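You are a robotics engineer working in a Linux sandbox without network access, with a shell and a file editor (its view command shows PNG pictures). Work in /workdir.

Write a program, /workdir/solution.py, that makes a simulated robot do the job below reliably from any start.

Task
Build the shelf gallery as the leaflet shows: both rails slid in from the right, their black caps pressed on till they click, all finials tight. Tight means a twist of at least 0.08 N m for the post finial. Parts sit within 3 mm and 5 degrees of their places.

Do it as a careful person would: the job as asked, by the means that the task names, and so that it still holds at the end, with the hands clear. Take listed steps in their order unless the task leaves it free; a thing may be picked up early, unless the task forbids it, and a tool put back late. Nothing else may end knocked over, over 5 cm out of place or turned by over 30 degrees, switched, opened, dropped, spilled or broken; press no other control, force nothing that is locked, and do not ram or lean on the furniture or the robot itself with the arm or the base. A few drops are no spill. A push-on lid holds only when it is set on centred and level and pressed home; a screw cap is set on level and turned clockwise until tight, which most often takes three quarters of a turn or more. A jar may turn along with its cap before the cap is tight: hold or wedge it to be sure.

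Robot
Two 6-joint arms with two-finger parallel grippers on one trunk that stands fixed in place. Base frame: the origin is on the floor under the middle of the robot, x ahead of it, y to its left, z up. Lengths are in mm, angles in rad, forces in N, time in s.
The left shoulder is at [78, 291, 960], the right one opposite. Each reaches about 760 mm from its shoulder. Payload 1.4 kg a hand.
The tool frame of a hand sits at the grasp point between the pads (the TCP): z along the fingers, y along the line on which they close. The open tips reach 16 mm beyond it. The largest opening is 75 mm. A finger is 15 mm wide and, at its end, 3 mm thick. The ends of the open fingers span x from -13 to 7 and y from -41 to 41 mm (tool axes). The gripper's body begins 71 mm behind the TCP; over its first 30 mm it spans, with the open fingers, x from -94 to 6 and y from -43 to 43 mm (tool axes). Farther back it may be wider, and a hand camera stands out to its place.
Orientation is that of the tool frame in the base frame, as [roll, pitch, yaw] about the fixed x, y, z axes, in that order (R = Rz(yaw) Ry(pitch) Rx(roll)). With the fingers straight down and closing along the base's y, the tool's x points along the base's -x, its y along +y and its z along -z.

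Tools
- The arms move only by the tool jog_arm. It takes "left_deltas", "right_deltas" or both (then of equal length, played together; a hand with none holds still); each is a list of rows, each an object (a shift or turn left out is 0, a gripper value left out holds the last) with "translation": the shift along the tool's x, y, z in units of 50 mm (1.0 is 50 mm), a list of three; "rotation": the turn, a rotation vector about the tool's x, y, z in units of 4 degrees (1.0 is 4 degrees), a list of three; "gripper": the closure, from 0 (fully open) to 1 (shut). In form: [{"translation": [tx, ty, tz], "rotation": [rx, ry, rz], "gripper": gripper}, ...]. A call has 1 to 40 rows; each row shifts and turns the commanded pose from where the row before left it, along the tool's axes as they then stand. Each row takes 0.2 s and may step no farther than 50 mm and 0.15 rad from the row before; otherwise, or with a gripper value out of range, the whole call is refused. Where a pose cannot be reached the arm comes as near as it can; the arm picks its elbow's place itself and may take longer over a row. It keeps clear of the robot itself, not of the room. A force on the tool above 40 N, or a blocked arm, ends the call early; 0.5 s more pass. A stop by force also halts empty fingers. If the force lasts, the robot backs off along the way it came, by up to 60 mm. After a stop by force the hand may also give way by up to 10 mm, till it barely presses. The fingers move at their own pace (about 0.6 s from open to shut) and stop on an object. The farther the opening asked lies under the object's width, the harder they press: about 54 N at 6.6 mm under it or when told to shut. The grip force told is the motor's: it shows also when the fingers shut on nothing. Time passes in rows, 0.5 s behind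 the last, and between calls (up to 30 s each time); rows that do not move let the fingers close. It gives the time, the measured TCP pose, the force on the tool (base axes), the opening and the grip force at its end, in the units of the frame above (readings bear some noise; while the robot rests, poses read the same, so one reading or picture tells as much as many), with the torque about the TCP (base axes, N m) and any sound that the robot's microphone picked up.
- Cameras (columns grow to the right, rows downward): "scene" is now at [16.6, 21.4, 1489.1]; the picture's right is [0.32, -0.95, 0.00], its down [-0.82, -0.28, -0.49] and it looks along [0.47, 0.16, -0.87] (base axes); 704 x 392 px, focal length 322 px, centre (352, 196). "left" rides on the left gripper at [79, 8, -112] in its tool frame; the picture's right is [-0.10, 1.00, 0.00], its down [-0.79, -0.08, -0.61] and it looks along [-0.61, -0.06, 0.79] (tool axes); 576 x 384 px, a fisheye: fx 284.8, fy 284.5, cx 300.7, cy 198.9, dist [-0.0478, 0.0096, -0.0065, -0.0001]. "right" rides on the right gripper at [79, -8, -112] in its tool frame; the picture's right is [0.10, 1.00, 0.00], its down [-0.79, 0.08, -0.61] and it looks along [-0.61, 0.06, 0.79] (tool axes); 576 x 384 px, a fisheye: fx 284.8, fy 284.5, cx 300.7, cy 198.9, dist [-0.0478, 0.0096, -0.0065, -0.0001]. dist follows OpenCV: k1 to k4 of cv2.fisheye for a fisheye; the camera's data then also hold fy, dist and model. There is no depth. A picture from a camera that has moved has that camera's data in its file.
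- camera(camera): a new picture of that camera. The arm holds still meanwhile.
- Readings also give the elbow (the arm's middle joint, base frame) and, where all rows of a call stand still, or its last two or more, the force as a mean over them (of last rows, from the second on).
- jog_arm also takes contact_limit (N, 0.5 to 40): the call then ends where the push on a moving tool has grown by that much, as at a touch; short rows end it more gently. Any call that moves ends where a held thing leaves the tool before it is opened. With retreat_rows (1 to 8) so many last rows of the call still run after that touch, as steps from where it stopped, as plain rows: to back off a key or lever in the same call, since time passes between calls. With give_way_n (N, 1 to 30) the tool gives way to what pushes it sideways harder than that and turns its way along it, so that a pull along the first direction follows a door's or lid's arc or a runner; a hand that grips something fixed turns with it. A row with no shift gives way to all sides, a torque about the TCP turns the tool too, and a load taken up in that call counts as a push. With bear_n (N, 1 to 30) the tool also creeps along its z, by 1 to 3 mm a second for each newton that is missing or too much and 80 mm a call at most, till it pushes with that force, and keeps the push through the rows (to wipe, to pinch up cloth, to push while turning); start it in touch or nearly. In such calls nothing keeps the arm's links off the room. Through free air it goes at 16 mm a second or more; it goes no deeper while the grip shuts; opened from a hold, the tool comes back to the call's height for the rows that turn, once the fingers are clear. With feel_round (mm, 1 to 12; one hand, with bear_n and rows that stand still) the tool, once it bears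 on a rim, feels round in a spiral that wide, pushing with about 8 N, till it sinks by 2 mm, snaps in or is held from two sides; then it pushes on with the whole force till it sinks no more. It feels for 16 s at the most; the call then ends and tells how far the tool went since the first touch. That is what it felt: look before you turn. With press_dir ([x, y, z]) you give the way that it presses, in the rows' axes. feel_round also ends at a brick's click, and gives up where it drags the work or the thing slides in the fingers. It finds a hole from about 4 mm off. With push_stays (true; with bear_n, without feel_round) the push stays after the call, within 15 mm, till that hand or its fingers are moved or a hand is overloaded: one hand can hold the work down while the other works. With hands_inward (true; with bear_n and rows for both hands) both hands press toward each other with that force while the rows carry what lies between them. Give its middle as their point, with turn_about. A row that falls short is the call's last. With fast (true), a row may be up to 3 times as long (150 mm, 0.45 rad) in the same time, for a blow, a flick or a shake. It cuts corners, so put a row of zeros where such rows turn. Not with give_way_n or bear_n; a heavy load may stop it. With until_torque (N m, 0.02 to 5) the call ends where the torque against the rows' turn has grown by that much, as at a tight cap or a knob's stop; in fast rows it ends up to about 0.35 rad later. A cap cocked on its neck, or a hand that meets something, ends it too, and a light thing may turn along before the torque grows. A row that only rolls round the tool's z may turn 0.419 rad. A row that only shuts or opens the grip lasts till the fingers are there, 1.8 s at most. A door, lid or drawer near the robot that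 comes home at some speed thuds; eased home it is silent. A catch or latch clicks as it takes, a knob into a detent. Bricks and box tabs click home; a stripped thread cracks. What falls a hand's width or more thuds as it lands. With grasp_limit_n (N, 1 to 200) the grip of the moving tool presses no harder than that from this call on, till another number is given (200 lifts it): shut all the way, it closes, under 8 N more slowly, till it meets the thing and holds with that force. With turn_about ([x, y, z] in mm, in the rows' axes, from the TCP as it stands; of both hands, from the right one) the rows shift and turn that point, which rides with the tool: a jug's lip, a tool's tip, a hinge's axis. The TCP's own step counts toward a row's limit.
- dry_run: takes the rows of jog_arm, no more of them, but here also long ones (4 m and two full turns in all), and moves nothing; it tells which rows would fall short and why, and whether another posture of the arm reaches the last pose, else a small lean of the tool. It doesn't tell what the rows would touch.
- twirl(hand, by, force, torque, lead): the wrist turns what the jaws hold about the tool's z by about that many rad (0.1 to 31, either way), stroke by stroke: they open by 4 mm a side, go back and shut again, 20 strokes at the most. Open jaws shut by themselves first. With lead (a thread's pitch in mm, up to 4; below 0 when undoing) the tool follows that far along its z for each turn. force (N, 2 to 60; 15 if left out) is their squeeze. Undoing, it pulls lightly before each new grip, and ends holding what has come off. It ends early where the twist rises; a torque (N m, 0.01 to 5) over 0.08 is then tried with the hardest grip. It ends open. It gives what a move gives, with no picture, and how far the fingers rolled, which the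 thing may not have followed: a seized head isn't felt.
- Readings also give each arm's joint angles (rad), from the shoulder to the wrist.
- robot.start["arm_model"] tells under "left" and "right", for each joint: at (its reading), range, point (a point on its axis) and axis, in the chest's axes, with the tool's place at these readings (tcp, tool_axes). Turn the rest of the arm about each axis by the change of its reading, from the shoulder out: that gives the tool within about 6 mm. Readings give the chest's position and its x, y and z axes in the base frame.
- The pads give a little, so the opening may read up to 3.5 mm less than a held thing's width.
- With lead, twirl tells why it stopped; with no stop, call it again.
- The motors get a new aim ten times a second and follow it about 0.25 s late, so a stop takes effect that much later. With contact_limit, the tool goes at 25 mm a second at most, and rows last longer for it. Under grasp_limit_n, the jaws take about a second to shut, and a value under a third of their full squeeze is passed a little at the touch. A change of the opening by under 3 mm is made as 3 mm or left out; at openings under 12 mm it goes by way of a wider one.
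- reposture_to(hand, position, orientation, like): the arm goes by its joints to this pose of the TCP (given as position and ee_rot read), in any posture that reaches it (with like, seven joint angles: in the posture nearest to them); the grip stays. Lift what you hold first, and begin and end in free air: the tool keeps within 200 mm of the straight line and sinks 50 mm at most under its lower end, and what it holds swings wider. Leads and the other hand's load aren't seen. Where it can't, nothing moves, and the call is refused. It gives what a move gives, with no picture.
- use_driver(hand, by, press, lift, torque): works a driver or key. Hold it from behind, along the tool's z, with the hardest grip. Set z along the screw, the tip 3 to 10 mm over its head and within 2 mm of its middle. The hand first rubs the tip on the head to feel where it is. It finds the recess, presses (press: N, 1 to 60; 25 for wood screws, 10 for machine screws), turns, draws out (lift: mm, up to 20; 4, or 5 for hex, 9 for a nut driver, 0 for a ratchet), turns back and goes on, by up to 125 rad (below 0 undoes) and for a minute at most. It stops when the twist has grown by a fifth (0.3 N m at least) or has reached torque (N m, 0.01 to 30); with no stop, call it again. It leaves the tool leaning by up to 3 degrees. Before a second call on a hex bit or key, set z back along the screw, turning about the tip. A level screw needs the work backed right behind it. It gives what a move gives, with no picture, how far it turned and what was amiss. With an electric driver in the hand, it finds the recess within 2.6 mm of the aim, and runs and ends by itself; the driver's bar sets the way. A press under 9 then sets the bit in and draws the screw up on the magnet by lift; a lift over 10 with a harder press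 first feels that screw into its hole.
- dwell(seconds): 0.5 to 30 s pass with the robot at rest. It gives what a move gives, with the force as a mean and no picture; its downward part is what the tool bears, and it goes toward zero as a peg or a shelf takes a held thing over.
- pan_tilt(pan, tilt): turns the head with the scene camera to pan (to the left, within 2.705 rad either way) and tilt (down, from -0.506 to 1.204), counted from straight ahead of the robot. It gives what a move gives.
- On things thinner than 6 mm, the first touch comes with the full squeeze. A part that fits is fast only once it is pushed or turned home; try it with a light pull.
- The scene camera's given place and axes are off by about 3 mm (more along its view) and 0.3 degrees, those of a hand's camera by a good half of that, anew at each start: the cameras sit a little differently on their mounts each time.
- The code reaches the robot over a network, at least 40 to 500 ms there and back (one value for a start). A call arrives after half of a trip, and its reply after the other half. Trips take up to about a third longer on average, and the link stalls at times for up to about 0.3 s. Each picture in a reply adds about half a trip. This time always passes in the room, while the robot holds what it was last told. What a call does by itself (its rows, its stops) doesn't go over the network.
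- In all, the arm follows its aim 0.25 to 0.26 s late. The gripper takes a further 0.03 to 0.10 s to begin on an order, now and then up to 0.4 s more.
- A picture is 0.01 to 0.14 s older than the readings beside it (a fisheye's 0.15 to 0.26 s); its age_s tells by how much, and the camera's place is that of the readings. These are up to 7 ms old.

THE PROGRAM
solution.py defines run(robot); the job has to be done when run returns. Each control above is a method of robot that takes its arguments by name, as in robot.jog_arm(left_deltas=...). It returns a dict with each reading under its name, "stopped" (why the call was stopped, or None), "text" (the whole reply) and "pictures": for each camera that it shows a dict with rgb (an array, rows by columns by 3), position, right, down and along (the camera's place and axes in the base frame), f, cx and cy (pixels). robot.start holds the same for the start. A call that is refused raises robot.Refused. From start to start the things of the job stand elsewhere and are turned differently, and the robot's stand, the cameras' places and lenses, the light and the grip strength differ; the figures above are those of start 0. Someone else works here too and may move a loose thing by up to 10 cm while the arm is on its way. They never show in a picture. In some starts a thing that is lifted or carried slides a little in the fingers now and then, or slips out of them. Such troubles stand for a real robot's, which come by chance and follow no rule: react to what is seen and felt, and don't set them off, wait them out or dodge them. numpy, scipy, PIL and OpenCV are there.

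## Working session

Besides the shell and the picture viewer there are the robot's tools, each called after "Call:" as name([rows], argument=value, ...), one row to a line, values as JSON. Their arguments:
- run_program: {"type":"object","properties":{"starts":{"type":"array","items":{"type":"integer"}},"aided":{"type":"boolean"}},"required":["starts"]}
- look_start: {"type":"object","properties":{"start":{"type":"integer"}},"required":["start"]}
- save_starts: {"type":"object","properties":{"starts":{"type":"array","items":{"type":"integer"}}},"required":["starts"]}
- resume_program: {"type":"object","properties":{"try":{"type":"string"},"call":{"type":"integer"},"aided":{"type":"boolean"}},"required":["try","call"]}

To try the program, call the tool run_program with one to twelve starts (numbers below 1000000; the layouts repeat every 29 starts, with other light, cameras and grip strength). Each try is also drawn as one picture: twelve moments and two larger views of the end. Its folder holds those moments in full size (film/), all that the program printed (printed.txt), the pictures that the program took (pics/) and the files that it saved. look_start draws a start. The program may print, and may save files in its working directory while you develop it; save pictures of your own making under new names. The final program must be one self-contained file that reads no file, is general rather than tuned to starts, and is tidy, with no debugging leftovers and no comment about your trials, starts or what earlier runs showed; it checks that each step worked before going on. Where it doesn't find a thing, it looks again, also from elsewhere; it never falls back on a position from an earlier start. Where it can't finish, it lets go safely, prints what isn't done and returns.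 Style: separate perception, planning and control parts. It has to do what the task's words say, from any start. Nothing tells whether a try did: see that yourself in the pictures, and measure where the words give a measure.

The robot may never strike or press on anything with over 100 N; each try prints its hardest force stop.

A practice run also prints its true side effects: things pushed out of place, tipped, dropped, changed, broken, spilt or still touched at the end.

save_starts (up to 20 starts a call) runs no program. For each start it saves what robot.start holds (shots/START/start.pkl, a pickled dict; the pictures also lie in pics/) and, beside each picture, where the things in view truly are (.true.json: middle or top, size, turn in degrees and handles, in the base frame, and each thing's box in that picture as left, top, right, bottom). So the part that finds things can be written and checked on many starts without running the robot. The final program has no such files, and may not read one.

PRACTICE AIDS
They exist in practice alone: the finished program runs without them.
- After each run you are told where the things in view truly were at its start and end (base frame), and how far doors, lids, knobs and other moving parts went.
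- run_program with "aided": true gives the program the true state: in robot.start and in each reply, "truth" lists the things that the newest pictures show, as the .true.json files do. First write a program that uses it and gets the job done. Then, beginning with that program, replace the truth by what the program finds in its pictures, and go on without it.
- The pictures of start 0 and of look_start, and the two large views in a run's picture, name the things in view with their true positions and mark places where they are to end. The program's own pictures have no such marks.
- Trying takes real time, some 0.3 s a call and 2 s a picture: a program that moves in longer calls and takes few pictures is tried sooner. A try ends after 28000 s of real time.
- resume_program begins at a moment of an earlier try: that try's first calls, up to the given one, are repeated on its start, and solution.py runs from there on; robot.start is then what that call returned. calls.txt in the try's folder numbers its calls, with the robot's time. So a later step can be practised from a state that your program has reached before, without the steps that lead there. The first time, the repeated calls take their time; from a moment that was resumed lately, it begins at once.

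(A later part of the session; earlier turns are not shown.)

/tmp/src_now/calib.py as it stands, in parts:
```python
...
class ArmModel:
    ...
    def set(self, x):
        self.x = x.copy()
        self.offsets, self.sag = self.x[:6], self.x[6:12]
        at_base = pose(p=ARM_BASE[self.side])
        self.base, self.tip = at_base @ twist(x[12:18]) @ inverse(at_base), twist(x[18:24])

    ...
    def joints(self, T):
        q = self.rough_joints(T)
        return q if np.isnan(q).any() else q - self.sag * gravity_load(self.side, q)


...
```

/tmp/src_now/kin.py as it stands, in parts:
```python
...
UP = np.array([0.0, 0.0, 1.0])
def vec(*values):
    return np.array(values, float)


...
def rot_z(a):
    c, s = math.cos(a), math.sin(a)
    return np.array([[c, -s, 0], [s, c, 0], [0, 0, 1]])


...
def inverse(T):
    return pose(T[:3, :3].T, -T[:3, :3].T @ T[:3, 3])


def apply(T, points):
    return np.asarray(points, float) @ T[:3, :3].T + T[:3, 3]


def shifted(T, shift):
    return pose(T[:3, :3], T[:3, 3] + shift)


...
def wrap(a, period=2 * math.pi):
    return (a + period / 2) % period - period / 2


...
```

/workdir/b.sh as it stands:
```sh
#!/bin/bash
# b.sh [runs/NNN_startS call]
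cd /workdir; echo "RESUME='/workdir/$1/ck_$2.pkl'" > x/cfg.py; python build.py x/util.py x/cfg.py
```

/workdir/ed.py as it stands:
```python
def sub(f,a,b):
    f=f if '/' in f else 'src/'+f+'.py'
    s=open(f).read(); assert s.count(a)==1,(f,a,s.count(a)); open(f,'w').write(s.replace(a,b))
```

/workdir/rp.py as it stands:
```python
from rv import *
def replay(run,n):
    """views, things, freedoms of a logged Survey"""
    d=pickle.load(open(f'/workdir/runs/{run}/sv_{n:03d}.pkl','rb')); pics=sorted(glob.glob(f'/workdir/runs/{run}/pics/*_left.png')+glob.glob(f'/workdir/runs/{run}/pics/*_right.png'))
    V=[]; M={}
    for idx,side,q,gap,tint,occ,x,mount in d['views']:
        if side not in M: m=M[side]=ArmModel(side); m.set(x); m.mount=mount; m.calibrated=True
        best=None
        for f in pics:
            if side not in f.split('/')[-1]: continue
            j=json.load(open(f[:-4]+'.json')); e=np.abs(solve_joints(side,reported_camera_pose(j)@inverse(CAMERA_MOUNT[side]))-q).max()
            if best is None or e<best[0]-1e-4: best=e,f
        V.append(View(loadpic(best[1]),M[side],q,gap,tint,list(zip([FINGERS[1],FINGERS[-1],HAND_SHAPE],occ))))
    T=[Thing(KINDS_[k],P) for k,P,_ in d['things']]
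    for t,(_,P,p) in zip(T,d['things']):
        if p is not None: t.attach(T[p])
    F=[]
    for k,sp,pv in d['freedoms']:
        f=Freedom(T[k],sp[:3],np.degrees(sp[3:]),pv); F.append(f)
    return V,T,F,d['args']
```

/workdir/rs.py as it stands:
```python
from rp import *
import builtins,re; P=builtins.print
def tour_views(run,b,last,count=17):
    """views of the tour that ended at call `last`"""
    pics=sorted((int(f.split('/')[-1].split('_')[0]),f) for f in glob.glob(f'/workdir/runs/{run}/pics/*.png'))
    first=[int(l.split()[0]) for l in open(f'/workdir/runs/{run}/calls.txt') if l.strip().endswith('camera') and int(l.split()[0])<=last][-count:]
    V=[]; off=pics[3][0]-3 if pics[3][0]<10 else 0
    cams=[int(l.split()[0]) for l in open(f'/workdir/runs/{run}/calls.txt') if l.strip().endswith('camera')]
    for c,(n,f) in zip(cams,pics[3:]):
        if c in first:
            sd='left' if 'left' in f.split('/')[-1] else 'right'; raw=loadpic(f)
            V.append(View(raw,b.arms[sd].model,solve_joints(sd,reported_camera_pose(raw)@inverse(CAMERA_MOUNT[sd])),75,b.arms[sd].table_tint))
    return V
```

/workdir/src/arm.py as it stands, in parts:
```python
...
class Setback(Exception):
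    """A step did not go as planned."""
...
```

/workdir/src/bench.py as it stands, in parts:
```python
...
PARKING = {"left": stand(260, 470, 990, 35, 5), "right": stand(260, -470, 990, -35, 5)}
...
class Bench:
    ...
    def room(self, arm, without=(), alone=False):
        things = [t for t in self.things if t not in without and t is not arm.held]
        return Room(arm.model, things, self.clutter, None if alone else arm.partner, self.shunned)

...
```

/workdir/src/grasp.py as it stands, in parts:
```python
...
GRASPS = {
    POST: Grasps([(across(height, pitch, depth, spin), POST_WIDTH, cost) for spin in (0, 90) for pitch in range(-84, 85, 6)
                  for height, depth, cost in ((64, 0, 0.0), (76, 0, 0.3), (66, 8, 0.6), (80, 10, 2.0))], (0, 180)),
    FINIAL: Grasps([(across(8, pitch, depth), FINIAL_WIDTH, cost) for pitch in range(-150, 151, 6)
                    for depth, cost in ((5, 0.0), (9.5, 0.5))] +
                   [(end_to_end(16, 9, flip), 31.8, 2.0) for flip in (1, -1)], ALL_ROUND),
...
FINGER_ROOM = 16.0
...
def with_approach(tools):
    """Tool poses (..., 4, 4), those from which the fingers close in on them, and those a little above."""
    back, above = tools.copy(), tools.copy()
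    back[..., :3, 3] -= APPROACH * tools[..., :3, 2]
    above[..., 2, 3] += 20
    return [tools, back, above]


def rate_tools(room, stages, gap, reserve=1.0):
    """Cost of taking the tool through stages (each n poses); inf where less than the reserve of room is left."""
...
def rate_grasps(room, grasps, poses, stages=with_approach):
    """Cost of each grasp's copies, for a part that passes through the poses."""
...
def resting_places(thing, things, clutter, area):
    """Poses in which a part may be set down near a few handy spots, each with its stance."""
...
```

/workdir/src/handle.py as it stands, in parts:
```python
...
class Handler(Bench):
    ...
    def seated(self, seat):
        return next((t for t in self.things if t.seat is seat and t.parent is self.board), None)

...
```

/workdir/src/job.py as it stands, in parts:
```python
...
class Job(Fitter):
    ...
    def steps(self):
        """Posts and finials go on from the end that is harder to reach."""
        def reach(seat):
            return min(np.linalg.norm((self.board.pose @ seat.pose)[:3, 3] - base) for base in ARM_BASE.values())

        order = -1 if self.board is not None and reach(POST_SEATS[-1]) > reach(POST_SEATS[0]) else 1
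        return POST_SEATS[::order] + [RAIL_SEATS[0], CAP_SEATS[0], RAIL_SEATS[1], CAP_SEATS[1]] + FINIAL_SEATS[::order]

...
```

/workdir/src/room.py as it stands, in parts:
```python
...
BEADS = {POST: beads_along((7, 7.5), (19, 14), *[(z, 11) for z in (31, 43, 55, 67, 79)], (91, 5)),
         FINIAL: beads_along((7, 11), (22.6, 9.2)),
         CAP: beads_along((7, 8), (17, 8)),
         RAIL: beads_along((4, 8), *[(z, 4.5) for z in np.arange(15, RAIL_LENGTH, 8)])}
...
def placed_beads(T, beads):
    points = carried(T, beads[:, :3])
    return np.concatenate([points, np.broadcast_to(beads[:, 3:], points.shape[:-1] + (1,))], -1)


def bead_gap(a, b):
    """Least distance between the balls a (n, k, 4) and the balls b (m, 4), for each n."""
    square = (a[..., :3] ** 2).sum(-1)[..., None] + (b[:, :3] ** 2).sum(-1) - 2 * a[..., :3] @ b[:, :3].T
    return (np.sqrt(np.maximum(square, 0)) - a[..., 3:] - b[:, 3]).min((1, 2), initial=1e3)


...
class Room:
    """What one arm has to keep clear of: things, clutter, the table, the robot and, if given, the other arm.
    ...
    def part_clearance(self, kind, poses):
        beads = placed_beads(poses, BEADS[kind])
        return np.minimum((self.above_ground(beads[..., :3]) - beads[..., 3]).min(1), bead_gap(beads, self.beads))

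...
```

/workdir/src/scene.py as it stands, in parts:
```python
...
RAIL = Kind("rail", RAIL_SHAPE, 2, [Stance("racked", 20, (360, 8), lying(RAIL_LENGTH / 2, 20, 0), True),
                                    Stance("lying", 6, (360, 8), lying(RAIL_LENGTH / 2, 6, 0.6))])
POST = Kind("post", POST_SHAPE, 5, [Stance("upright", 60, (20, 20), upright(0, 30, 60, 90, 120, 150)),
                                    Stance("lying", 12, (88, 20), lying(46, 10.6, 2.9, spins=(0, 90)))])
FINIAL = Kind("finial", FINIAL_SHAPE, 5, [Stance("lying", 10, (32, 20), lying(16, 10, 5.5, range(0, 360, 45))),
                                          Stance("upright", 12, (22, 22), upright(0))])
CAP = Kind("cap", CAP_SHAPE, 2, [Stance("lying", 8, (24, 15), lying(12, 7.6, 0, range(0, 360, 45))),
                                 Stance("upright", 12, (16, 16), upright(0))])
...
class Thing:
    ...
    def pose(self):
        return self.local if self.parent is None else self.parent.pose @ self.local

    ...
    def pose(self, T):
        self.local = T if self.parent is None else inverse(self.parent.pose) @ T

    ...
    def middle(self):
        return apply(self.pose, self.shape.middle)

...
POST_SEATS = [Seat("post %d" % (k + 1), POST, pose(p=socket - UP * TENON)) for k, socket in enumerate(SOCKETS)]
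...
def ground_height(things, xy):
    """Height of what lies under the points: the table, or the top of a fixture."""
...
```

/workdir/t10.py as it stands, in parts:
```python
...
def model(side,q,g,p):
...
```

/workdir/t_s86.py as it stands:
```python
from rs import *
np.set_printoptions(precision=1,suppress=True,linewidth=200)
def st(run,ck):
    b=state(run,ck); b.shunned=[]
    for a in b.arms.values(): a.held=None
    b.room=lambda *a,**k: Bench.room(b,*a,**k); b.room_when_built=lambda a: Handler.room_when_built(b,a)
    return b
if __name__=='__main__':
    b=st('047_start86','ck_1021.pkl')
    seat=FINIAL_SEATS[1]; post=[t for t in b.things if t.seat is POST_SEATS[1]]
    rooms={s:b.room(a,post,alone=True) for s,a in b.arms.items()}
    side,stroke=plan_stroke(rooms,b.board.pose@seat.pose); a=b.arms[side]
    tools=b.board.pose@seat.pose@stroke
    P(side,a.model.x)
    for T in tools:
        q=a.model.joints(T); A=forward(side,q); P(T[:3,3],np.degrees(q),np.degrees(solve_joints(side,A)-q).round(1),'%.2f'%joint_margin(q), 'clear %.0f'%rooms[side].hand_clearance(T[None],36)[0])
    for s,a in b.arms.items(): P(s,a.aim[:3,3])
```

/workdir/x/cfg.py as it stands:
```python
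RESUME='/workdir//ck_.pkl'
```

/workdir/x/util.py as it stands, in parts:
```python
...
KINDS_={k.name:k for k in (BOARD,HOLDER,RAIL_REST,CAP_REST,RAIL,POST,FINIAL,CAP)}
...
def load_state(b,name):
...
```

Call:
run_program(starts=[86])

```text
start 86: the program ran to its end; ended at 58 s after 29 calls; force stops 0; side effects: none; picture: runs/048_start86/film.png
truly, at the start (base frame, mm): oak shelf board middle [511.0, 109.0, 742.0], turned 92.0 degrees; gallery post middle [552.0, 608.0, 778.0], turned -104.0 degrees; gallery post middle [341.0, 250.0, 778.0], turned 141.0 degrees; gallery post middle [625.0, 342.0, 778.0], turned 17.0 degrees; gallery post middle [290.0, 220.0, 778.0], turned 137.0 degrees; gallery post middle [313.0, 484.0, 778.0], turned 64.0 degrees; gallery rail middle [292.0, -44.0, 750.0], turned -175.0 degrees; gallery rail middle [342.0, -40.0, 750.0], turned -175.0 degrees; post finial middle [428.0, -170.0, 740.0], turned 124.0 degrees; post finial middle [578.0, -194.0, 740.0], turned 49.0 degrees; post finial middle [341.0, -288.0, 740.0], turned 58.0 degrees; post finial middle [649.0, -279.0, 740.0], turned 12.0 degrees; post finial middle [485.0, -347.0, 740.0], turned -91.0 degrees; rail end cap middle [260.0, 354.0, 746.0], turned -157.0 degrees; rail end cap middle [306.0, 373.0, 746.0], turned -157.0 degrees; rail rest middle [318.0, -46.0, 740.0], turned -85.0 degrees
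truly, at the end (base frame, mm): oak shelf board middle [511.0, 109.0, 742.0], turned 92.0 degrees; gallery post middle [552.0, 608.0, 778.0], turned -104.0 degrees; gallery post middle [341.0, 250.0, 778.0], turned 141.0 degrees; gallery post middle [625.0, 342.0, 778.0], turned 17.0 degrees; gallery post middle [290.0, 220.0, 778.0], turned 137.0 degrees; gallery post middle [313.0, 484.0, 778.0], turned 64.0 degrees; gallery rail middle [292.0, -44.0, 750.0], turned -175.0 degrees; gallery rail middle [342.0, -40.0, 750.0], turned -175.0 degrees; post finial middle [428.0, -170.0, 740.0], turned 124.0 degrees; post finial middle [578.0, -194.0, 740.0], turned 49.0 degrees; post finial middle [341.0, -288.0, 740.0], turned 58.0 degrees; post finial middle [649.0, -279.0, 740.0], turned 12.0 degrees; post finial middle [485.0, -347.0, 740.0], turned -91.0 degrees; rail end cap middle [260.0, 354.0, 746.0], turned -157.0 degrees; rail end cap middle [306.0, 373.0, 746.0], turned -157.0 degrees; leaflet middle [755.0, 72.0, 863.0], turned -94.0 degrees
01]
left_finger_gap: 75.0
left_finger_force: 0.1
left_joint angles: [0.328, 1.216, 0.0, 0.574, 1.101, 0.777, -1.194]
left_elbow: [312.9, 214.0, 1052.1]
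right_position: [257.9, -477.5, 989.0]
right_ee_rot: [-3.093, 0.119, 2.499]
right_wrist_force: [1.0, -0.2, 0.5]
right_torque: [-0.01, -0.02, 0.0]
right_finger_gap: 75.0
right_finger_force: 0.0
right_joint angles: [-0.695, 0.031, 0.0, 1.745, 1.244, 1.614, -0.052]
right_elbow: [81.9, -318.1, 1224.1]
left joints allow a turn about the tool's z of: [0.698, -0.175]
chest position: [0.0, 0.0, 960.0]
chest axes: [[1.0, 0.0, 0.0], [0.0, 1.0, 0.0], [0.0, 0.0, 1.0]]
[1028] end [ 1.7 -1.9  2.3  0.3  0.3 -0.6] [-18.8  69.3  34.2  62.6  45.5  68.2]
[1033] start [-0.2 -0.1  0.3 -0.1 -0.1  0.1] [-0.1 -0.  -0.3  0.2  0.   0. ]
[1034] step [10.9  4.9  3.7 -1.1  0.7  1.2] [-0.2  0.6  0.8  0.5 -0.1 -0.2] [10.5  4.7  4.5 -1.1  0.7  1.1]
[1035] step [ 3.5 -1.   1.5 -0.3  0.2  0.2] [-0.2  0.7 -0.6  0.5 -0.2 -0.2] [ 4.1  0.   2.3 -0.4  0.2  0.2]
[1036] step [ 4.4 -1.6  1.3 -0.5  0.2  0.4] [-0.4  0.8 -0.6  0.5 -0.5 -0.3] [ 4.9 -0.3  2.1 -0.6  0.2  0.3]
[1037] step [ 3.2 -2.1  0.4 -0.2  0.2  0.3] [-0.3  0.4 -0.3  0.4 -0.3 -0.1] [ 4.1 -0.7  1.2 -0.3  0.3  0.3]
[1038] step [ 3.9 -3.2  1.4 -0.1  0.2  0.1] [-0.4  0.5 -0.1 -0.1 -0.3 -0.3] [ 4.7 -1.7  2.  -0.2  0.2  0. ]
[1039] step [ 2.2 -2.5  0.9 -0.2  0.4 -0.2] [-0.3  0.4 -0.5  0.5 -0.3 -0.5] [ 3.6 -1.2  1.3 -0.3  0.5 -0.2]
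[1040] step [ 3.3 -1.9  2.5 -0.2  0.2  0.1] [-0.3  0.5 -0.  -0.2 -0.3 -0.1] [ 4.5 -0.9  2.7 -0.2  0.3  0. ]
[1041] step [ 1.7 -2.3  1.2 -0.3  0.2 -0.2] [-0.3  0.3 -0.1  0.1 -0.5 -0.4] [ 3.3 -1.2  1.4 -0.3  0.4 -0.2]
[1042] step [-1.  -1.6  0.  -0.   0.   0.3] [-0.2  0.  -0.2  0.2 -0.2  0.2] [ 1.2 -0.9  0.3 -0.1  0.2  0.2]
[1043] step [-4.7 -1.1 -1.2 -0.  -0.3 -0.1] [-0.2 -0.2 -0.5  0.3 -0.1 -0.4] [-2.  -0.7 -0.8 -0.1 -0.1 -0.3]
[1044] step [-4.  -1.3 -0.6 -0.2 -0.2  0.3] [-0.3 -0.3 -0.2  0.  -0.3 -0.1] [-1.4 -0.8 -0.3 -0.2 -0.1  0.1]
[1045] step [-4.4 -1.1 -0.7 -0.4 -0.1  0.2] [-0.4 -0.3 -0.2  0.1 -0.5 -0.2] [-1.6 -0.7 -0.4 -0.4  0.1  0. ]
[1046] step [-3.9  0.1 -1.3 -0.1 -0.1  0.3] [-0.1 -0.2 -0.5  0.4 -0.1  0.1] [-1.4 -0.2 -0.8 -0.   0.   0.1]
[1047] step [-4.9 -0.8 -2.2 -0.3 -0.2  0.4] [-0.2 -0.8  0.4 -0.2 -0.3 -0.1] [-2.2 -0.8 -1.4 -0.3 -0.   0.2]
[1048] step [-4.5 -1.  -1.3 -0.2  0.1  0.2] [-0.3 -0.6  0.3 -0.1 -0.3 -0.4] [-1.9 -1.  -0.6 -0.2  0.2 -0.1]
[1049] step [-1.8 -1.3  0.2  0.2  0.5 -0.1] [-0.3  0.4 -1.3  1.2 -0.5 -0.1] [ 0.2 -1.6  0.5  0.3  0.6 -0.4]
```

```bash
cd /workdir && cat bx.sh x/extra.py; cat > t_p84.py <<'EOF'
from t_s86 import *
for run,ck in (('047_start84','ck_289.pkl'),('047_start84','ck_715.pkl'),('047_start68','ck_260.pkl'),('047_start68','ck_775.pkl')):
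    b=st(run,ck); seat=POST_SEATS[0]; frame=b.board.pose
    post=[t for t in b.things if t.kind is POST and t.parent is None][0]
    P(run,ck,post.stance.name,post.middle,post.pose[:3,2],post.pose[:3,0],'seat',(frame@seat.pose)[:3,3])
    G=GRASPS[POST]
    for side,a in b.arms.items():
        goal=rate_grasps(b.room(a,[],alone=True),G,[frame@seat.pose]).min(1)
        here=rate_grasps(b.room(a,[post],alone=True),G,[post.pose]).min(1)
        pit=np.array([p for s in (0,90) for p in range(-84,85,6) for _ in range(4)]); sp=np.array([s for s in (0,90) for p in range(-84,85,6) for _ in range(4)])
        for s in (0,90):
            P('  ',side,s,'goal',sorted(set(pit[np.isfinite(goal)&(sp==s)].tolist())),'here',sorted(set(pit[np.isfinite(here)&(sp==s)].tolist())))
    rooms={side:b.room(a,[post],alone=True) for side,a in b.arms.items()}
    for T,stance in resting_places(post,b.things,b.clutter,b.area):
        if abs(wrap(math.atan2(T[1,0],T[0,0])))<0.1 or stance.name=='lying' and abs(math.atan2(T[1,2],T[0,2]))<0.1:
            P('     place',stance.name,T[:3,3],[(side,sorted(set(pit[np.isfinite(rate_grasps(r,G,[T]).min(1))].tolist()))) for side,r in rooms.items()])
EOF
python t_p84.py 2>&1 | cut -c1-330
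```

```text
#!/bin/bash
cd /workdir; echo "RESUME='/workdir/$1/ck_$2.pkl'" > x/cfg.py; python build.py x/util.py x/cfg.py x/extra.py

def EXTRA(robot):
    fin=Job.finish
    def fin2(s,seat):
        n=robot.n; r=fin(s,seat)
        if robot.n>n: raise SystemError
        return r
    Job.finish=fin2
047_start84 ck_289.pkl lying [496.5 439.4 740.7] [ 0.7 -0.7 -0.1] [0.7 0.7 0. ] seat [484.2 343.1 737. ]
   left 0 goal [-42, -36, -30, -24, -18, -12, -6, 0, 6, 12, 18, 24, 30, 36, 42] here []
   left 90 goal [-6, 0, 6, 12, 18, 24, 30, 36, 42, 48, 54, 60, 66, 72] here [84]
   right 0 goal [] here []
   right 90 goal [] here []
     place upright [424. -85. 730.] [('left', [18, 24, 30, 36, 42, 48, 54, 60, 66, 72, 78]), ('right', [-60, -54, -48, -42, -36, -30, -24, -18, -12, -6, 0, 6, 12, 18, 24, 30, 36, 42, 48, 54, 60, 66, 72, 78])]
     place lying [424.  -39.1 742.9] [('left', []), ('right', [-84, -78, -72, -66, -60, -54, -48, -42, 60, 66, 72, 78, 84])]
     place upright [328. 299. 730.] [('left', [-60, -54, -48, -42, -36, -30, -24, -18, -12, -6, 0, 6, 12, 18, 24, 30, 36, 42]), ('right', [42, 48, 54, 60, 66])]
     place lying [282.1 299.  742.9] [('left', [78, 84]), ('right', [])]
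     place lying [282.1 299.  742.9] [('left', [78, 84]), ('right', [])]
     place lying [373.9 299.  742.9] [('left', [-84, -78, -72]), ('right', [])]
     place lying [328.  344.9 742.9] [('left', [-84, -78, -72, -66, -60, 78, 84]), ('right', [-60])]
     place upright [ 340. -181.  730.] [('left', [-48, -42, -36, -30, -24, -18, -12, 24, 30, 36, 42, 48, 54, 60, 66, 72]), ('right', [-78, -72, -66, -60, -54, -48, -42, -36, -30, -24, -18, -12, -6, 0, 6, 12, 18, 24, 30, 36, 42, 48, 54, 60, 66])]
     place lying [ 294.1 -181.   742.9] [('left', []), ('right', [60, 66, 72, 78, 84])]
     place lying [ 294.1 -181.   742.9] [('left', []), ('right', [60, 66, 72, 78, 84])]
     place lying [ 385.9 -181.   742.9] [('left', [-72, 72, 78, 84]), ('right', [-84, -78, -72])]
     place lying [ 340.  -135.1  742.9] [('left', []), ('right', [-84, -78, -72, -66, -60, -54, -48, -42, 54, 60, 66, 72, 78, 84])]
     place upright [400. 347. 730.] [('left', [-60, -54, -48, -42, -36, -30, -24, -18, -12, -6, 0, 6, 12, 18, 24, 30, 36, 42, 48, 54, 60, 66]), ('right', [66, 72, 78])]
     place lying [354.1 347.  742.9] [('left', [78, 84]), ('right', [])]
     place lying [354.1 347.  742.9] [('left', [78, 84]), ('right', [])]
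     place lying [445.9 347.  742.9] [('left', [-84, -78, -72, -66, -60, -54, -48, -42]), ('right', [])]
     place lying [400.  392.9 742.9] [('left', [-84, -78, -72, -66, -60, -54, -48, -42, 66, 72, 78, 84]), ('right', [])]
     place upright [ 436. -325.  730.] [('left', []), ('right', [-66, -60, -54, -48, -42, -36, -30, -24, -18, -12, -6, 0, 6, 12, 18, 24, 30, 36, 42, 48, 54, 60, 66])]
     place lying [ 390.1 -325.   742.9] [('left', []), ('right', [72, 78, 84])]
     place lying [ 390.1 -325.   742.9] [('left', []), ('right', [72, 78, 84])]
     place lying [ 481.9 -325.   742.9] [('left', []), ('right', [-84, -78, -72, -66, -60, -54, -48, -42])]
     place lying [ 436.  -279.1  742.9] [('left', []), ('right', [-84, -78, -72, -66, -60, 54, 60, 66, 72, 78, 84])]
047_start84 ck_715.pkl lying [495.2 429.8 740.6] [ 1.  -0.1 -0.1] [0.1 1.  0. ] seat [484.2 343.1 737. ]
   left 0 goal [-42, -36, -30, -24, -18, -12, -6, 0, 6, 12, 18, 24, 30, 36, 42] here []
   left 90 goal [-6, 0, 6, 12, 18, 24, 30, 36, 42, 48, 54, 60, 66, 72] here []
   right 0 goal [] here []
   right 90 goal [] here []
     place upright [424. -85. 730.] [('left', [18, 24, 30, 36, 42, 48, 54, 60, 66, 72, 78]), ('right', [-60, -54, -48, -42, -36, -30, -24, -18, -12, -6, 0, 6, 12, 18, 24, 30, 36, 42, 48, 54, 60, 66, 72, 78])]
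     place lying [424.  -39.1 742.9] [('left', []), ('right', [-84, -78, -72, -66, -60, -54, -48, -42, 60, 66, 72, 78, 84])]
     place upright [328. 299. 730.] [('left', [-60, -54, -48, -42, -36, -30, -24, -18, -12, -6, 0, 6, 12, 18, 24, 30, 36, 42]), ('right', [42, 48, 54, 60, 66])]
     place lying [282.1 299.  742.9] [('left', [78, 84]), ('right', [])]
     place lying [282.1 299.  742.9] [('left', [78, 84]), ('right', [])]
     place lying [373.9 299.  742.9] [('left', [-84, -78, -72]), ('right', [])]
     place lying [328.  344.9 742.9] [('left', [-84, -78, -72, -66, -60, 84]), ('right', [])]
     place upright [ 340. -181.  730.] [('left', [-48, -42, -36, -30, -24, -18, -12, 24, 30, 36, 42, 48, 54, 60, 66, 72]), ('right', [-78, -72, -66, -60, -54, -48, -42, -36, -30, -24, -18, -12, -6, 0, 6, 12, 18, 24, 30, 36, 42, 48, 54, 60, 66])]
     place lying [ 294.1 -181.   742.9] [('left', []), ('right', [60, 66, 72, 78, 84])]
     place lying [ 294.1 -181.   742.9] [('left', []), ('right', [60, 66, 72, 78, 84])]
     place lying [ 385.9 -181.   742.9] [('left', [-72, 72, 78, 84]), ('right', [-84, -78, -72])]
     place lying [ 340.  -135.1  742.9] [('left', []), ('right', [-84, -78, -72, -66, -60, -54, -48, -42, 54, 60, 66, 72, 78, 84])]
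     place upright [388. 323. 730.] [('left', [-60, -54, -48, -42, -36, -30, -24, -18, -12, -6, 0, 6, 12, 18, 24, 30, 36, 42, 48, 54, 60, 66]), ('right', [60, 66, 72, 78])]
     place lying [342.1 323.  742.9] [('left', []), ('right', [])]
     place lying [342.1 323.  742.9] [('left', []), ('right', [])]
     place lying [433.9 323.  742.9] [('left', [-84, -78, -72, -66, -60, -54, -42]), ('right', [])]
     place lying [388.  368.9 742.9] [('left', [-84, -78, -72, -66, -60, -54, 66, 72, 78, 84]), ('right', [-42])]
     place upright [ 436. -325.  730.] [('left', []), ('right', [-66, -60, -54, -48, -42, -36, -30, -24, -18, -12, -6, 0, 6, 12, 18, 24, 30, 36, 42, 48, 54, 60, 66])]
     place lying [ 390.1 -325.   742.9] [('left', []), ('right', [72, 78, 84])]
     place lying [ 390.1 -325.   742.9] [('left', []), ('right', [72, 78, 84])]
     place lying [ 481.9 -325.   742.9] [('left', []), ('right', [-84, -78, -72, -66, -60, -54, -48, -42])]
     place lying [ 436.  -279.1  742.9] [('left', []), ('right', [-84, -78, -72, -66, -60, 54, 60, 66, 72, 78, 84])]
047_start68 ck_260.pkl lying [331.1 203.7 740.8] [ 0.8 -0.6 -0.1] [ 0.6  0.8 -0. ] seat [393.6 227.6 737. ]
   left 0 goal [-66, -60, -54, -48, -42, -36, -30, -24, -18, -12, -6, 0, 6, 12, 18, 24, 30, 36, 42, 48, 54, 60] here []
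   left 90 goal [-18, -12, -6, 0, 6, 12, 18, 24, 30, 36, 42, 48, 54, 60, 66] here []
   right 0 goal [36, 42] here []
   right 90 goal [-42, -36, 54, 60, 66, 72, 78] here []
     place upright [346.  -1. 730.] [('left', [-12, -6, 0, 6, 12, 18, 24, 30, 36, 42, 48, 54, 60]), ('right', [-18, -12, -6, 0, 6, 12, 18, 24, 30, 36, 42, 48, 54, 60, 66, 72, 78])]
     place lying [346.   44.9 742.9] [('left', [78, 84]), ('right', [-66, -60, -54, -48, -42])]
     place upright [322. 167. 730.] [('left', [-66, -60, -54, -48, -42, -36, -30, -24, -18, -12, -6, 0, 6, 12, 18, 24, 30, 36, 42, 48, 54, 60, 66]), ('right', [-42, -36, -30, -24, -18, -12, -6, 0, 6, 12, 18, 24, 30, 36, 42, 48, 54, 60, 66, 72, 78])]
     place lying [322.  212.9 742.9] [('left', [66, 72, 78, 84]), ('right', [-84, -78, -72, -66, -60, -54, -48, -42])]
     place upright [ 334. -157.  730.] [('left', [-48, -42, -36, -30, -24, -18, -12, -6, 0, 18, 24, 30, 36, 42, 48, 54, 60, 66, 72, 78]), ('right', [-66, -60, -54, -48, -42, -36, -30, -24, -18, -12, -6, 0, 6, 12, 18, 24, 30, 36, 42, 48, 54, 60, 66, 72])]
     place lying [ 288.1 -157.   742.9] [('left', []), ('right', [84])]
     place lying [ 288.1 -157.   742.9] [('left', []), ('right', [84])]
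     place lying [ 379.9 -157.   742.9] [('left', [-84, -78, -72, 84]), ('right', [-84, -78, -72])]
     place lying [ 334.  -111.1  742.9] [('left', []), ('right', [-84, -78, -72, -66, -60, -42, 78, 84])]
     place upright [478. 335. 730.] [('left', [-60, -54, -48, -42, -36, -30, -24, -18, -12, -6, 0, 6, 12, 18, 24, 30, 36, 42, 48, 54, 60, 66, 72]), ('right', [])]
     place lying [432.1 335.  742.9] [('left', []), ('right', [])]
     place lying [432.1 335.  742.9] [('left', []), ('right', [])]
     place lying [523.9 335.  742.9] [('left', [-84, -78, -72, -66, -60, -54]), ('right', [])]
     place lying [478.  380.9 742.9] [('left', [-84, -78, -72, -66, -60, -54, 72, 78, 84]), ('right', [])]
     place upright [ 454. -325.  730.] [('left', []), ('right', [-60, -54, -48, -42, -36, -30, -24, -18, -12, -6, 0, 6, 12, 18, 24, 30, 36, 42, 48, 54, 60, 66])]
     place lying [ 408.1 -325.   742.9] [('left', []), ('right', [78, 84])]
     place lying [ 408.1 -325.   742.9] [('left', []), ('right', [78, 84])]
     place lying [ 499.9 -325.   742.9] [('left', []), ('right', [-84, -78, -72, -66, -60, -54, -48, -42])]
     place lying [ 454.  -279.1  742.9] [('left', []), ('right', [-84, -78, -72, -66, -60, 54, 60, 66, 72, 78, 84])]
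047_start68 ck_775.pkl lying [523.7 368.5 740. ] [ 0.6 -0.8 -0.1] [ 0.8  0.6 -0. ] seat [394.7 228.  737. ]
   left 0 goal [-66, -60, -54, -48, -42, -36, -30, -24, -18, -12, -6, 0, 6, 12, 18, 24, 30, 36, 42, 48, 54, 60] here []
   left 90 goal [-18, -12, -6, 0, 6, 12, 18, 24, 30, 36, 42, 48, 54, 60, 66] here []
   right 0 goal [36, 42] here []
   right 90 goal [-42, -36, 54, 60, 66, 72] here []
     place upright [346.  -1. 730.] [('left', [-12, -6, 0, 6, 12, 18, 24, 30, 36, 42, 48, 54, 60]), ('right', [-18, -12, -6, 0, 6, 12, 18, 24, 30, 36, 42, 48, 54, 60, 66, 72, 78])]
     place lying [346.   44.9 742.9] [('left', [78, 84]), ('right', [-66, -60, -54, -48, -42])]
     place upright [322. 167. 730.] [('left', [-66, -60, -54, -48, -42, -36, -30, -24, -18, -12, -6, 0, 6, 12, 18, 24, 30, 36, 42, 48, 54, 60, 66]), ('right', [-42, -36, -30, -24, -18, -12, -6, 0, 6, 12, 18, 24, 30, 36, 42, 48, 54, 60, 66, 72, 78])]
     place lying [322.  212.9 742.9] [('left', [66, 72, 78, 84]), ('right', [-84, -78, -72, -66, -60, -54, -48, -42])]
     place upright [ 334. -157.  730.] [('left', [-48, -42, -36, -30, -24, -18, -12, -6, 0, 18, 24, 30, 36, 42, 48, 54, 60, 66, 72, 78]), ('right', [-66, -60, -54, -48, -42, -36, -30, -24, -18, -12, -6, 0, 6, 12, 18, 24, 30, 36, 42, 48, 54, 60, 66, 72])]
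     place lying [ 288.1 -157.   742.9] [('left', []), ('right', [78, 84])]
     place lying [ 288.1 -157.   742.9] [('left', []), ('right', [78, 84])]
     place lying [ 379.9 -157.   742.9] [('left', [-84, -78, -72, 84]), ('right', [-84, -78, -72])]
     place lying [ 334.  -111.1  742.9] [('left', []), ('right', [-84, -78, -72, -66, -60, -42, 78, 84])]
     place upright [478. 335. 730.] [('left', [-60, -54, -48, -42, -36, -30, -24, -18, -12, -6, 0, 6, 12, 18, 24, 30, 36, 42, 48, 54, 60, 66, 72]), ('right', [])]
     place lying [432.1 335.  742.9] [('left', []), ('right', [])]
     place lying [432.1 335.  742.9] [('left', []), ('right', [])]
     place lying [523.9 335.  742.9] [('left', [-84, -78, -72, -66, -60, -54, -48]), ('right', [])]
     place lying [478.  380.9 742.9] [('left', [-84, -78, -72, -66, -60, -54, 72, 78, 84]), ('right', [])]
     place upright [ 454. -325.  730.] [('left', []), ('right', [-60, -54, -48, -42, -36, -30, -24, -18, -12, -6, 0, 6, 12, 18, 24, 30, 36, 42, 48, 54, 60, 66])]
     place lying [ 408.1 -325.   742.9] [('left', []), ('right', [78, 84])]
     place lying [ 408.1 -325.   742.9] [('left', []), ('right', [78, 84])]
     place lying [ 499.9 -325.   742.9] [('left', []), ('right', [-84, -78, -72, -66, -60, -54, -48, -42])]
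     place lying [ 454.  -279.1  742.9] [('left', []), ('right', [-84, -78, -72, -66, -60, 54, 60, 66, 72, 78, 84])]
```

```bash
cd /workdir && cat src/scene.py | sed -n 1,140p; nproc; free -g | head -2
```

```text
# ----------------------------------------------------------------------------
# Perception: the things on the table, and refining their poses from views
# ----------------------------------------------------------------------------
SURE, LIKELY = 0.62, 0.45


class Stance:
    """A way in which a part rests. Cut at `level` over the ground it shows a length by width footprint;
    `poses` are those that the part may have with that footprint on the origin and along x."""

    def __init__(self, name, level, footprint, poses, on_table=False):
        self.name, self.level, self.footprint, self.poses, self.on_table = name, level, footprint, poses, on_table


def upright(*turns):
    return [pose(rot_z(math.radians(a))) for a in turns]


def lying(middle, height, droop, turns=(0, 180), spins=(0,)):
    """Poses on the side, with the point `middle` of the axis at `height` and the far end `droop` degrees down."""
    axes = [rot_z(math.radians(a)) @ rot_y(math.radians(90 + droop)) @ rot_z(math.radians(b))
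            for a in turns for b in spins]
    return [pose(R, UP * height - R[:, 2] * middle) for R in axes]


class Kind:
    """`top` is the height of the face on which parts may rest, for kinds that have one."""

    def __init__(self, name, shape, count, stances, top=None):
        self.name, self.shape, self.count, self.stances, self.top = name, shape, count, stances, top


BOARD = Kind("board", BOARD_SHAPE, 1, [Stance("flat", 22, (400, 140), upright(0, 180), True)], BOARD_TOP)
HOLDER = Kind("post holder", HOLDER_SHAPE, 1, [Stance("flat", 22, (130, 110), upright(0, 90), True)], 24.0)
RAIL_REST = Kind("rail rest", RAIL_REST_SHAPE, 1, [Stance("flat", 8, (220, 90), upright(0), True)], 6.0)
CAP_REST = Kind("cap rest", CAP_REST_SHAPE, 1, [Stance("flat", 8, (90, 40), upright(0), True)], 8.4)
RAIL = Kind("rail", RAIL_SHAPE, 2, [Stance("racked", 20, (360, 8), lying(RAIL_LENGTH / 2, 20, 0), True),
                                    Stance("lying", 6, (360, 8), lying(RAIL_LENGTH / 2, 6, 0.6))])
POST = Kind("post", POST_SHAPE, 5, [Stance("upright", 60, (20, 20), upright(0, 30, 60, 90, 120, 150)),
                                    Stance("lying", 12, (88, 20), lying(46, 10.6, 2.9, spins=(0, 90)))])
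FINIAL = Kind("finial", FINIAL_SHAPE, 5, [Stance("lying", 10, (32, 20), lying(16, 10, 5.5, range(0, 360, 45))),
                                          Stance("upright", 12, (22, 22), upright(0))])
CAP = Kind("cap", CAP_SHAPE, 2, [Stance("lying", 8, (24, 15), lying(12, 7.6, 0, range(0, 360, 45))),
                                 Stance("upright", 12, (16, 16), upright(0))])
HEAD = Kind("rail's head", HEAD_SHAPE, 2, [])
END_FOR_END = pose(rot_x(math.pi), UP * RAIL_LENGTH)


class Thing:
    """A part or fixture. It rests in a stance, or rides with its `parent`: the board, or an arm.
    `seat` is the place on the board in which it sits, or into which it is going."""

    def __init__(self, kind, T, stance=None):
        self.kind, self.shape, self.stance = kind, kind.shape, stance
        self.parent, self.local, self.seat = None, T, None

    @property
    def pose(self):
        return self.local if self.parent is None else self.parent.pose @ self.local

    @pose.setter
    def pose(self, T):
        self.local = T if self.parent is None else inverse(self.parent.pose) @ T

    @property
    def middle(self):
        return apply(self.pose, self.shape.middle)

    def attach(self, parent):
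        T = self.pose
        self.parent = parent
        self.pose = T


class Freedom:
    """How far a thing may be from its believed pose: spreads of shift (mm) and turn (degrees) in a pivot frame."""

    def __init__(self, thing, shift, turn, pivot=None):
        self.thing, self.spread = thing, np.concatenate([shift, np.radians(turn)])
        self.pivot = pose(p=thing.middle) if pivot is None else pivot


class Survey:
    """The poses of some things that fit a few views best. `commit` takes them over."""

    CAMERA_SPREAD = vec(0.7, 0.7, 0.7, 0.003, 0.003, 0.003)

    def __init__(self, views, freedoms, things, reaches=(8, 4, 2.5), spacing=4.0):
        self.views, self.freedoms = views, freedoms
        self.believed = {thing: thing.pose for thing in list(things) + [f.thing for f in freedoms]}
        self.slots = {f.thing: k for k, f in enumerate(freedoms)}
        self.moving = [t for t in self.believed if t in self.slots or t.parent in self.slots]
        self.pairs = [(k, thing) for k, view in enumerate(views) for thing in self.moving if view.may_show(thing)]
        sightings = [Sighting(views[k].picture, thing.shape, lambda x, k=k, t=thing: self._seen(k, t, x),
                              lambda x, k=k, t=thing: self._others(k, t, x)) for k, thing in self.pairs]
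        cameras = [self.CAMERA_SPREAD * (1 if view.model is views[0].model else 3) for view in views[1:]]
        prior = np.concatenate([f.spread for f in freedoms] + cameras)
        self.fit = Fit(sightings, prior, reaches=reaches, spacing=spacing)

    def pose_of(self, thing, x=None):
        x = self.fit.x if x is None else x
        T = self.believed[thing]
        for mover in (thing, thing.parent):
            if mover in self.slots:
                k = self.slots[mover]
                pivot = self.freedoms[k].pivot
                T = pivot @ twist(x[6 * k:6 * k + 6]) @ inverse(pivot) @ T
        return T

    def _from_base(self, k, x):
        at = 6 * (len(self.freedoms) + k - 1)
        return self.views[k].from_base if k == 0 else twist(x[at:at + 6]) @ self.views[k].from_base

    def _seen(self, k, thing, x):
        return self._from_base(k, x) @ self.pose_of(thing, x)

    def _others(self, k, thing, x):
        from_base = self._from_base(k, x)
        bodies = [(t.shape, self.pose_of(t, x)) for t in self.believed if t is not thing] + self.views[k].occluders
        return [(shape, from_base @ T) for shape, T in bodies]

    def support(self, thing):
        """The share that the pictures bear out of the visible edges of a thing and of what is fixed to it,
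        and how many samples these make."""
        rows = [(s, e) for (_, t), s, e in zip(self.pairs, self.fit.support, self.fit.extent)
                if t is thing or t.parent is thing and t not in self.slots]
        support, extent = np.sum(rows, axis=0) if rows else (0.0, 0.0)
        return support / max(extent, 1e-6), extent

    def filling(self, thing):
        """The share of the thing's visible area that has its material's colour."""
        total, count = 0.0, 1e-6
        for k, view in enumerate(self.views):
            if (k, thing) in self.pairs:
                v, u = np.nonzero(silhouette(view.lens, [(thing.shape, self._seen(k, thing, self.fit.x))]))
                every = slice(None, None, len(u) // 400 + 1)
                uv = np.column_stack([u, v])[every][view.picture.blocked[v, u][every] == 0]
                bodies = [(thing.shape, self._seen(k, thing, self.fit.x))] + self._others(k, thing, self.fit.x)
2
               total        used        free      shared  buff/cache   available
Mem:               3           0           3           0           0           3
```

```bash
cd /workdir && cat dev.py ed.py && cat > t_dry.py <<'EOF'
"""offline: can a part dropped anywhere be brought to its seat?  python t_dry.py KIND N SEED"""
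from rs import *
import sys,time
np.set_printoptions(precision=1,suppress=True,linewidth=200)
class Reached(Exception): pass
class DryArm(FakeArm):
    held=None; gap=75.; OPEN=75.
class Dry(Job):
    def __init__(s,run,ck):
        s.arms={k:DryArm(k) for k in ('left','right')}; s.shunned=[]; load_state(s,f'/workdir/runs/{run}/{ck}'); s.trace=[]
        for k,a in s.arms.items(): a.pose=PARKING[k]; a.q=a.model.joints(a.pose)
        s.arms['left'].partner,s.arms['right'].partner=s.arms['right'],s.arms['left']
    def take(s,thing,arm,grasp,width,slack=4.5):
        s.trace.append(('haul ' if slack>5 else 'take ')+arm.side[0]); arm.gap=min(width,20)
        thing.parent,thing.local,thing.seat,arm.held=arm,inverse(grasp),None,thing
    def set_down(s,arm,targets,stance,costs=0.0):
        thing,gap=arm.held,arm.gap+FINGER_ROOM; tools=targets@inverse(thing.local)
        costs=costs+rate_tools(s.room(arm,alone=True),with_approach(tools),gap,0.0)
        if not np.isfinite(costs.min()): raise Setback('no way to set down')
        thing.parent=None; arm.held=None; thing.local=targets[costs.argmin()]; thing.stance=stance; s.trace.append('%s@%s'%(stance.name,thing.middle[:2].round()))
    def travel(s,*a,**k): raise Reached
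def stage(run,kind,rng):
    cks=sorted(glob.glob(f'/workdir/runs/{run}/ck_*.pkl'),key=lambda f:int(f.split('_')[-1][:-4])); good=[]
    for f in cks:
        b=Dry(run,f.split('/')[-1]); nxt=[x for x in b.steps() if x not in b.fast]
        if nxt and nxt[0].kind is kind and not any(a.held for a in b.arms.values()) and not b.seated(nxt[0]): good.append((b,nxt[0]))
    return good[rng.integers(len(good))] if good else (None,None)
if __name__=='__main__':
    kind=KINDS_[sys.argv[1]]; rng=np.random.default_rng(int(sys.argv[3])); runs=sorted(d.split('/')[-1] for d in glob.glob('/workdir/runs/04[147]_start*')); n=0; bad=0
    while n<int(sys.argv[2]):
        run=runs[rng.integers(len(runs))]; b,seat=stage(run,kind,rng)
        if b is None: continue
        loose=[t for t in b.things if t.kind is kind and t.parent is None]
        if not loose: continue
        part=loose[0]; b.things=[t for t in b.things if t not in loose[1:]]; others=[t for t in b.things if t is not part]
        stance=[x for x in kind.stances if x.name=='lying'][0]; room=Room(None,others,b.clutter)
        for _ in range(200):
            xy=vec(rng.uniform(b.area[0][0]+30,680),rng.uniform(-400,600)); g=float(ground_height(others,xy))
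            T=pose(rot_z(rng.uniform(0,6.28)),vec(*xy,g))@stance.poses[rng.integers(len(stance.poses))]
            if room.part_clearance(kind,shifted(T,6*UP)[None])[0]>0: break
        else: continue
        part.local,part.stance=T,stance; n+=1; t0=time.time(); at=part.middle; res='FAIL'
        near=bead_gap(placed_beads(T[None],BEADS[kind]),room.beads)[0]; wall=room.part_clearance(kind,shifted(T,20*UP)[None])[0]
        for tried in range(4):
            try: {POST:b.fit_post,RAIL:b.fit_rail,CAP:b.fit_cap,FINIAL:b.fit_finial}[kind](seat)
            except Reached: res='ok'; break
            except Setback as e:
                b.trace.append('<%s>'%str(e)[:18])
                if str(e).startswith('no way'): break
        bad+=res!='ok'
        if res!='ok' or len(b.trace)>4 or len(sys.argv)>4: P(n,res,run,seat.name,at,'axis %.0f'%math.degrees(math.atan2(T[1,2],T[0,2])),'onboard',apply(inverse(b.board.pose),at)[:2].round(),'near %.0f'%near,'%.0fs'%(time.time()-t0),' '.join(b.trace),flush=True)
    P('failed',bad,'of',n)
EOF
python - <<'EOF'
from ed import *
sub('grasp',"for spin in (0, 90) for pitch in range(-84, 85, 6)","for spin in (0, 90) for pitch in range(-138, 139, 6)")
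EOF
./b.sh; (timeout 560 python t_dry.py post 40 1 > v/dry_post.txt 2>&1 &  timeout 560 python t_dry.py finial 40 1 > v/dry_finial.txt 2>&1; wait); cat v/dry_post.txt v/dry_finial.txt | cut -c1-250
```

```text
import sys,json,pickle,glob,os
import numpy as np, cv2
from PIL import Image
np.set_printoptions(precision=3,suppress=True,linewidth=170)
ORDER=open('/workdir/src/ORDER').read().split()
for f in ORDER:
    exec(compile(open(f'/workdir/src/{f}.py').read(),f'/workdir/src/{f}.py','exec'))
def loadpic(path):
    p=json.load(open(path[:-4]+'.json')); p['rgb']=np.array(Image.open(path).convert('RGB')); return p
def boxedges(sx,sy,z0,z1,cx=0,cy=0):
    c=[(cx-sx/2,cy-sy/2),(cx+sx/2,cy-sy/2),(cx+sx/2,cy+sy/2),(cx-sx/2,cy+sy/2)]
    E=[]
    for i in range(4):
        a,b=c[i],c[(i+1)%4]
        E+=[((*a,z0),(*b,z0)),((*a,z1),(*b,z1)),((*a,z0),(*a,z1))]
    return np.array(E,float)
def drawedges(img,lens,C,E,s,col=(0,255,0)):
    for a,b in E:
        P=np.linspace(a,b,20); uv=lens.project(apply(inverse(C),P))
        cv2.polylines(img,[np.round(((uv+.5)*s-.5)*16).astype(np.int32)],False,col,1,cv2.LINE_AA,4)
def big(p,s): return cv2.resize(p['rgb'],None,fx=s,fy=s,interpolation=cv2.INTER_CUBIC)
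def tile(ims,cols,out):
    h=max(i.shape[0] for i in ims);w=max(i.shape[1] for i in ims)
    W=np.zeros((h*((len(ims)+cols-1)//cols),w*cols,3),np.uint8)
    for k,i in enumerate(ims): W[(k//cols)*h:(k//cols)*h+i.shape[0],(k%cols)*w:(k%cols)*w+i.shape[1]]=i
    Image.fromarray(W).save(out)
def drawfit(img,m,T,s,found=True):
    uv=m.lens.project(apply(T,m.points)); sup=m.pull(m.moved(T),1.0)[1]
    for p,k,w in zip(uv,m.kinds,sup):
        c=(0,255,0) if w>0.4 else ((255,255,0) if w>0.15 else (255,0,0))
        if k!=0: c=(0,200,255) if w>0.4 else ((255,0,255))
        cv2.circle(img,tuple(np.round(((p+.5)*s-.5)*16).astype(int)),14,c,-1,cv2.LINE_AA,4)
def reported_camera_pose(picture):
    axes = np.column_stack([picture["right"], picture["down"], picture["along"]])
    u, _, vt = np.linalg.svd(axes)
    return pose(u @ vt, picture["position"])

def joints_from_reading(side, reading):
    q = np.asarray(reading, float)
    s = 1.0 if side == "right" else -1.0
    return vec(s * q[0], q[1], q[3], q[4], s * (q[5] - math.pi / 2), s * q[6])
def sub(f,a,b):
    f=f if '/' in f else 'src/'+f+'.py'
    s=open(f).read(); assert s.count(a)==1,(f,a,s.count(a)); open(f,'w').write(s.replace(a,b))
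2869 lines
7 FAIL 041_start30 post 5 [596.5 284.8 740.5] axis 103 onboard [-75.  87.] near 190 10s <no way to bring a >
9 ok 044_start82 post 1 [623.3  70.3 740.5] axis -81 onboard [-25. 141.] near 152 19s haul l lying@[526. 335.] <a post had to be d> take l lying@[323. 180.] take l
10 ok 041_start29 post 1 [580.3 434.  764.5] axis -79 onboard [-323.  -54.] near 184 18s haul l lying@[456. 335.] <a post had to be d> take l upright@[444. 335.] take l
17 FAIL 041_start48 post 2 [ 269.3 -195.2  740.5] axis 102 onboard [ 213. -181.] near 5 11s <no way to bring a >
20 ok 047_start86 post 4 [ 609.6 -274.   740.5] axis 84 onboard [-385.  -86.] near 7 20s haul r lying@[ 502. -217.] <a post had to be d> take r upright@[394.  -1.] take l
22 ok 047_start86 post 5 [508.8 293.8 764.5] axis 8 onboard [185.  -2.] near 84 17s take l lying@[346. 205.] take l upright@[454. 371.] take l
23 ok 041_start46 post 1 [ 657.2 -198.9  740.5] axis -4 onboard [388. 205.] near 2 16s take r lying@[ 448. -319.] take r upright@[340. 307.] take l
34 ok 041_start54 post 1 [662.2 398.  740.5] axis 62 onboard [ 113. -127.] near 233 19s haul l lying@[468. 107.] <a post had to be d> take l lying@[409. 346.] take l
failed 2 of 40
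2 ok 041_start46 finial 5 [608.7   9.3 740. ] axis -27 onboard [195. 115.] near 130 23s haul l lying@[448. 427.] <a finial had to be> take l lying@[412. 331.] take l
3 FAIL 041_start34 finial 1 [576.3 138.3 764. ] axis -106 onboard [-31. -14.] near 12 13s haul l <no way to set down>
7 FAIL 044_start83 finial 1 [667.7 116.1 740. ] axis 177 onboard [ -82. -101.] near 29 11s <no way to bring a >
failed 2 of 40
```

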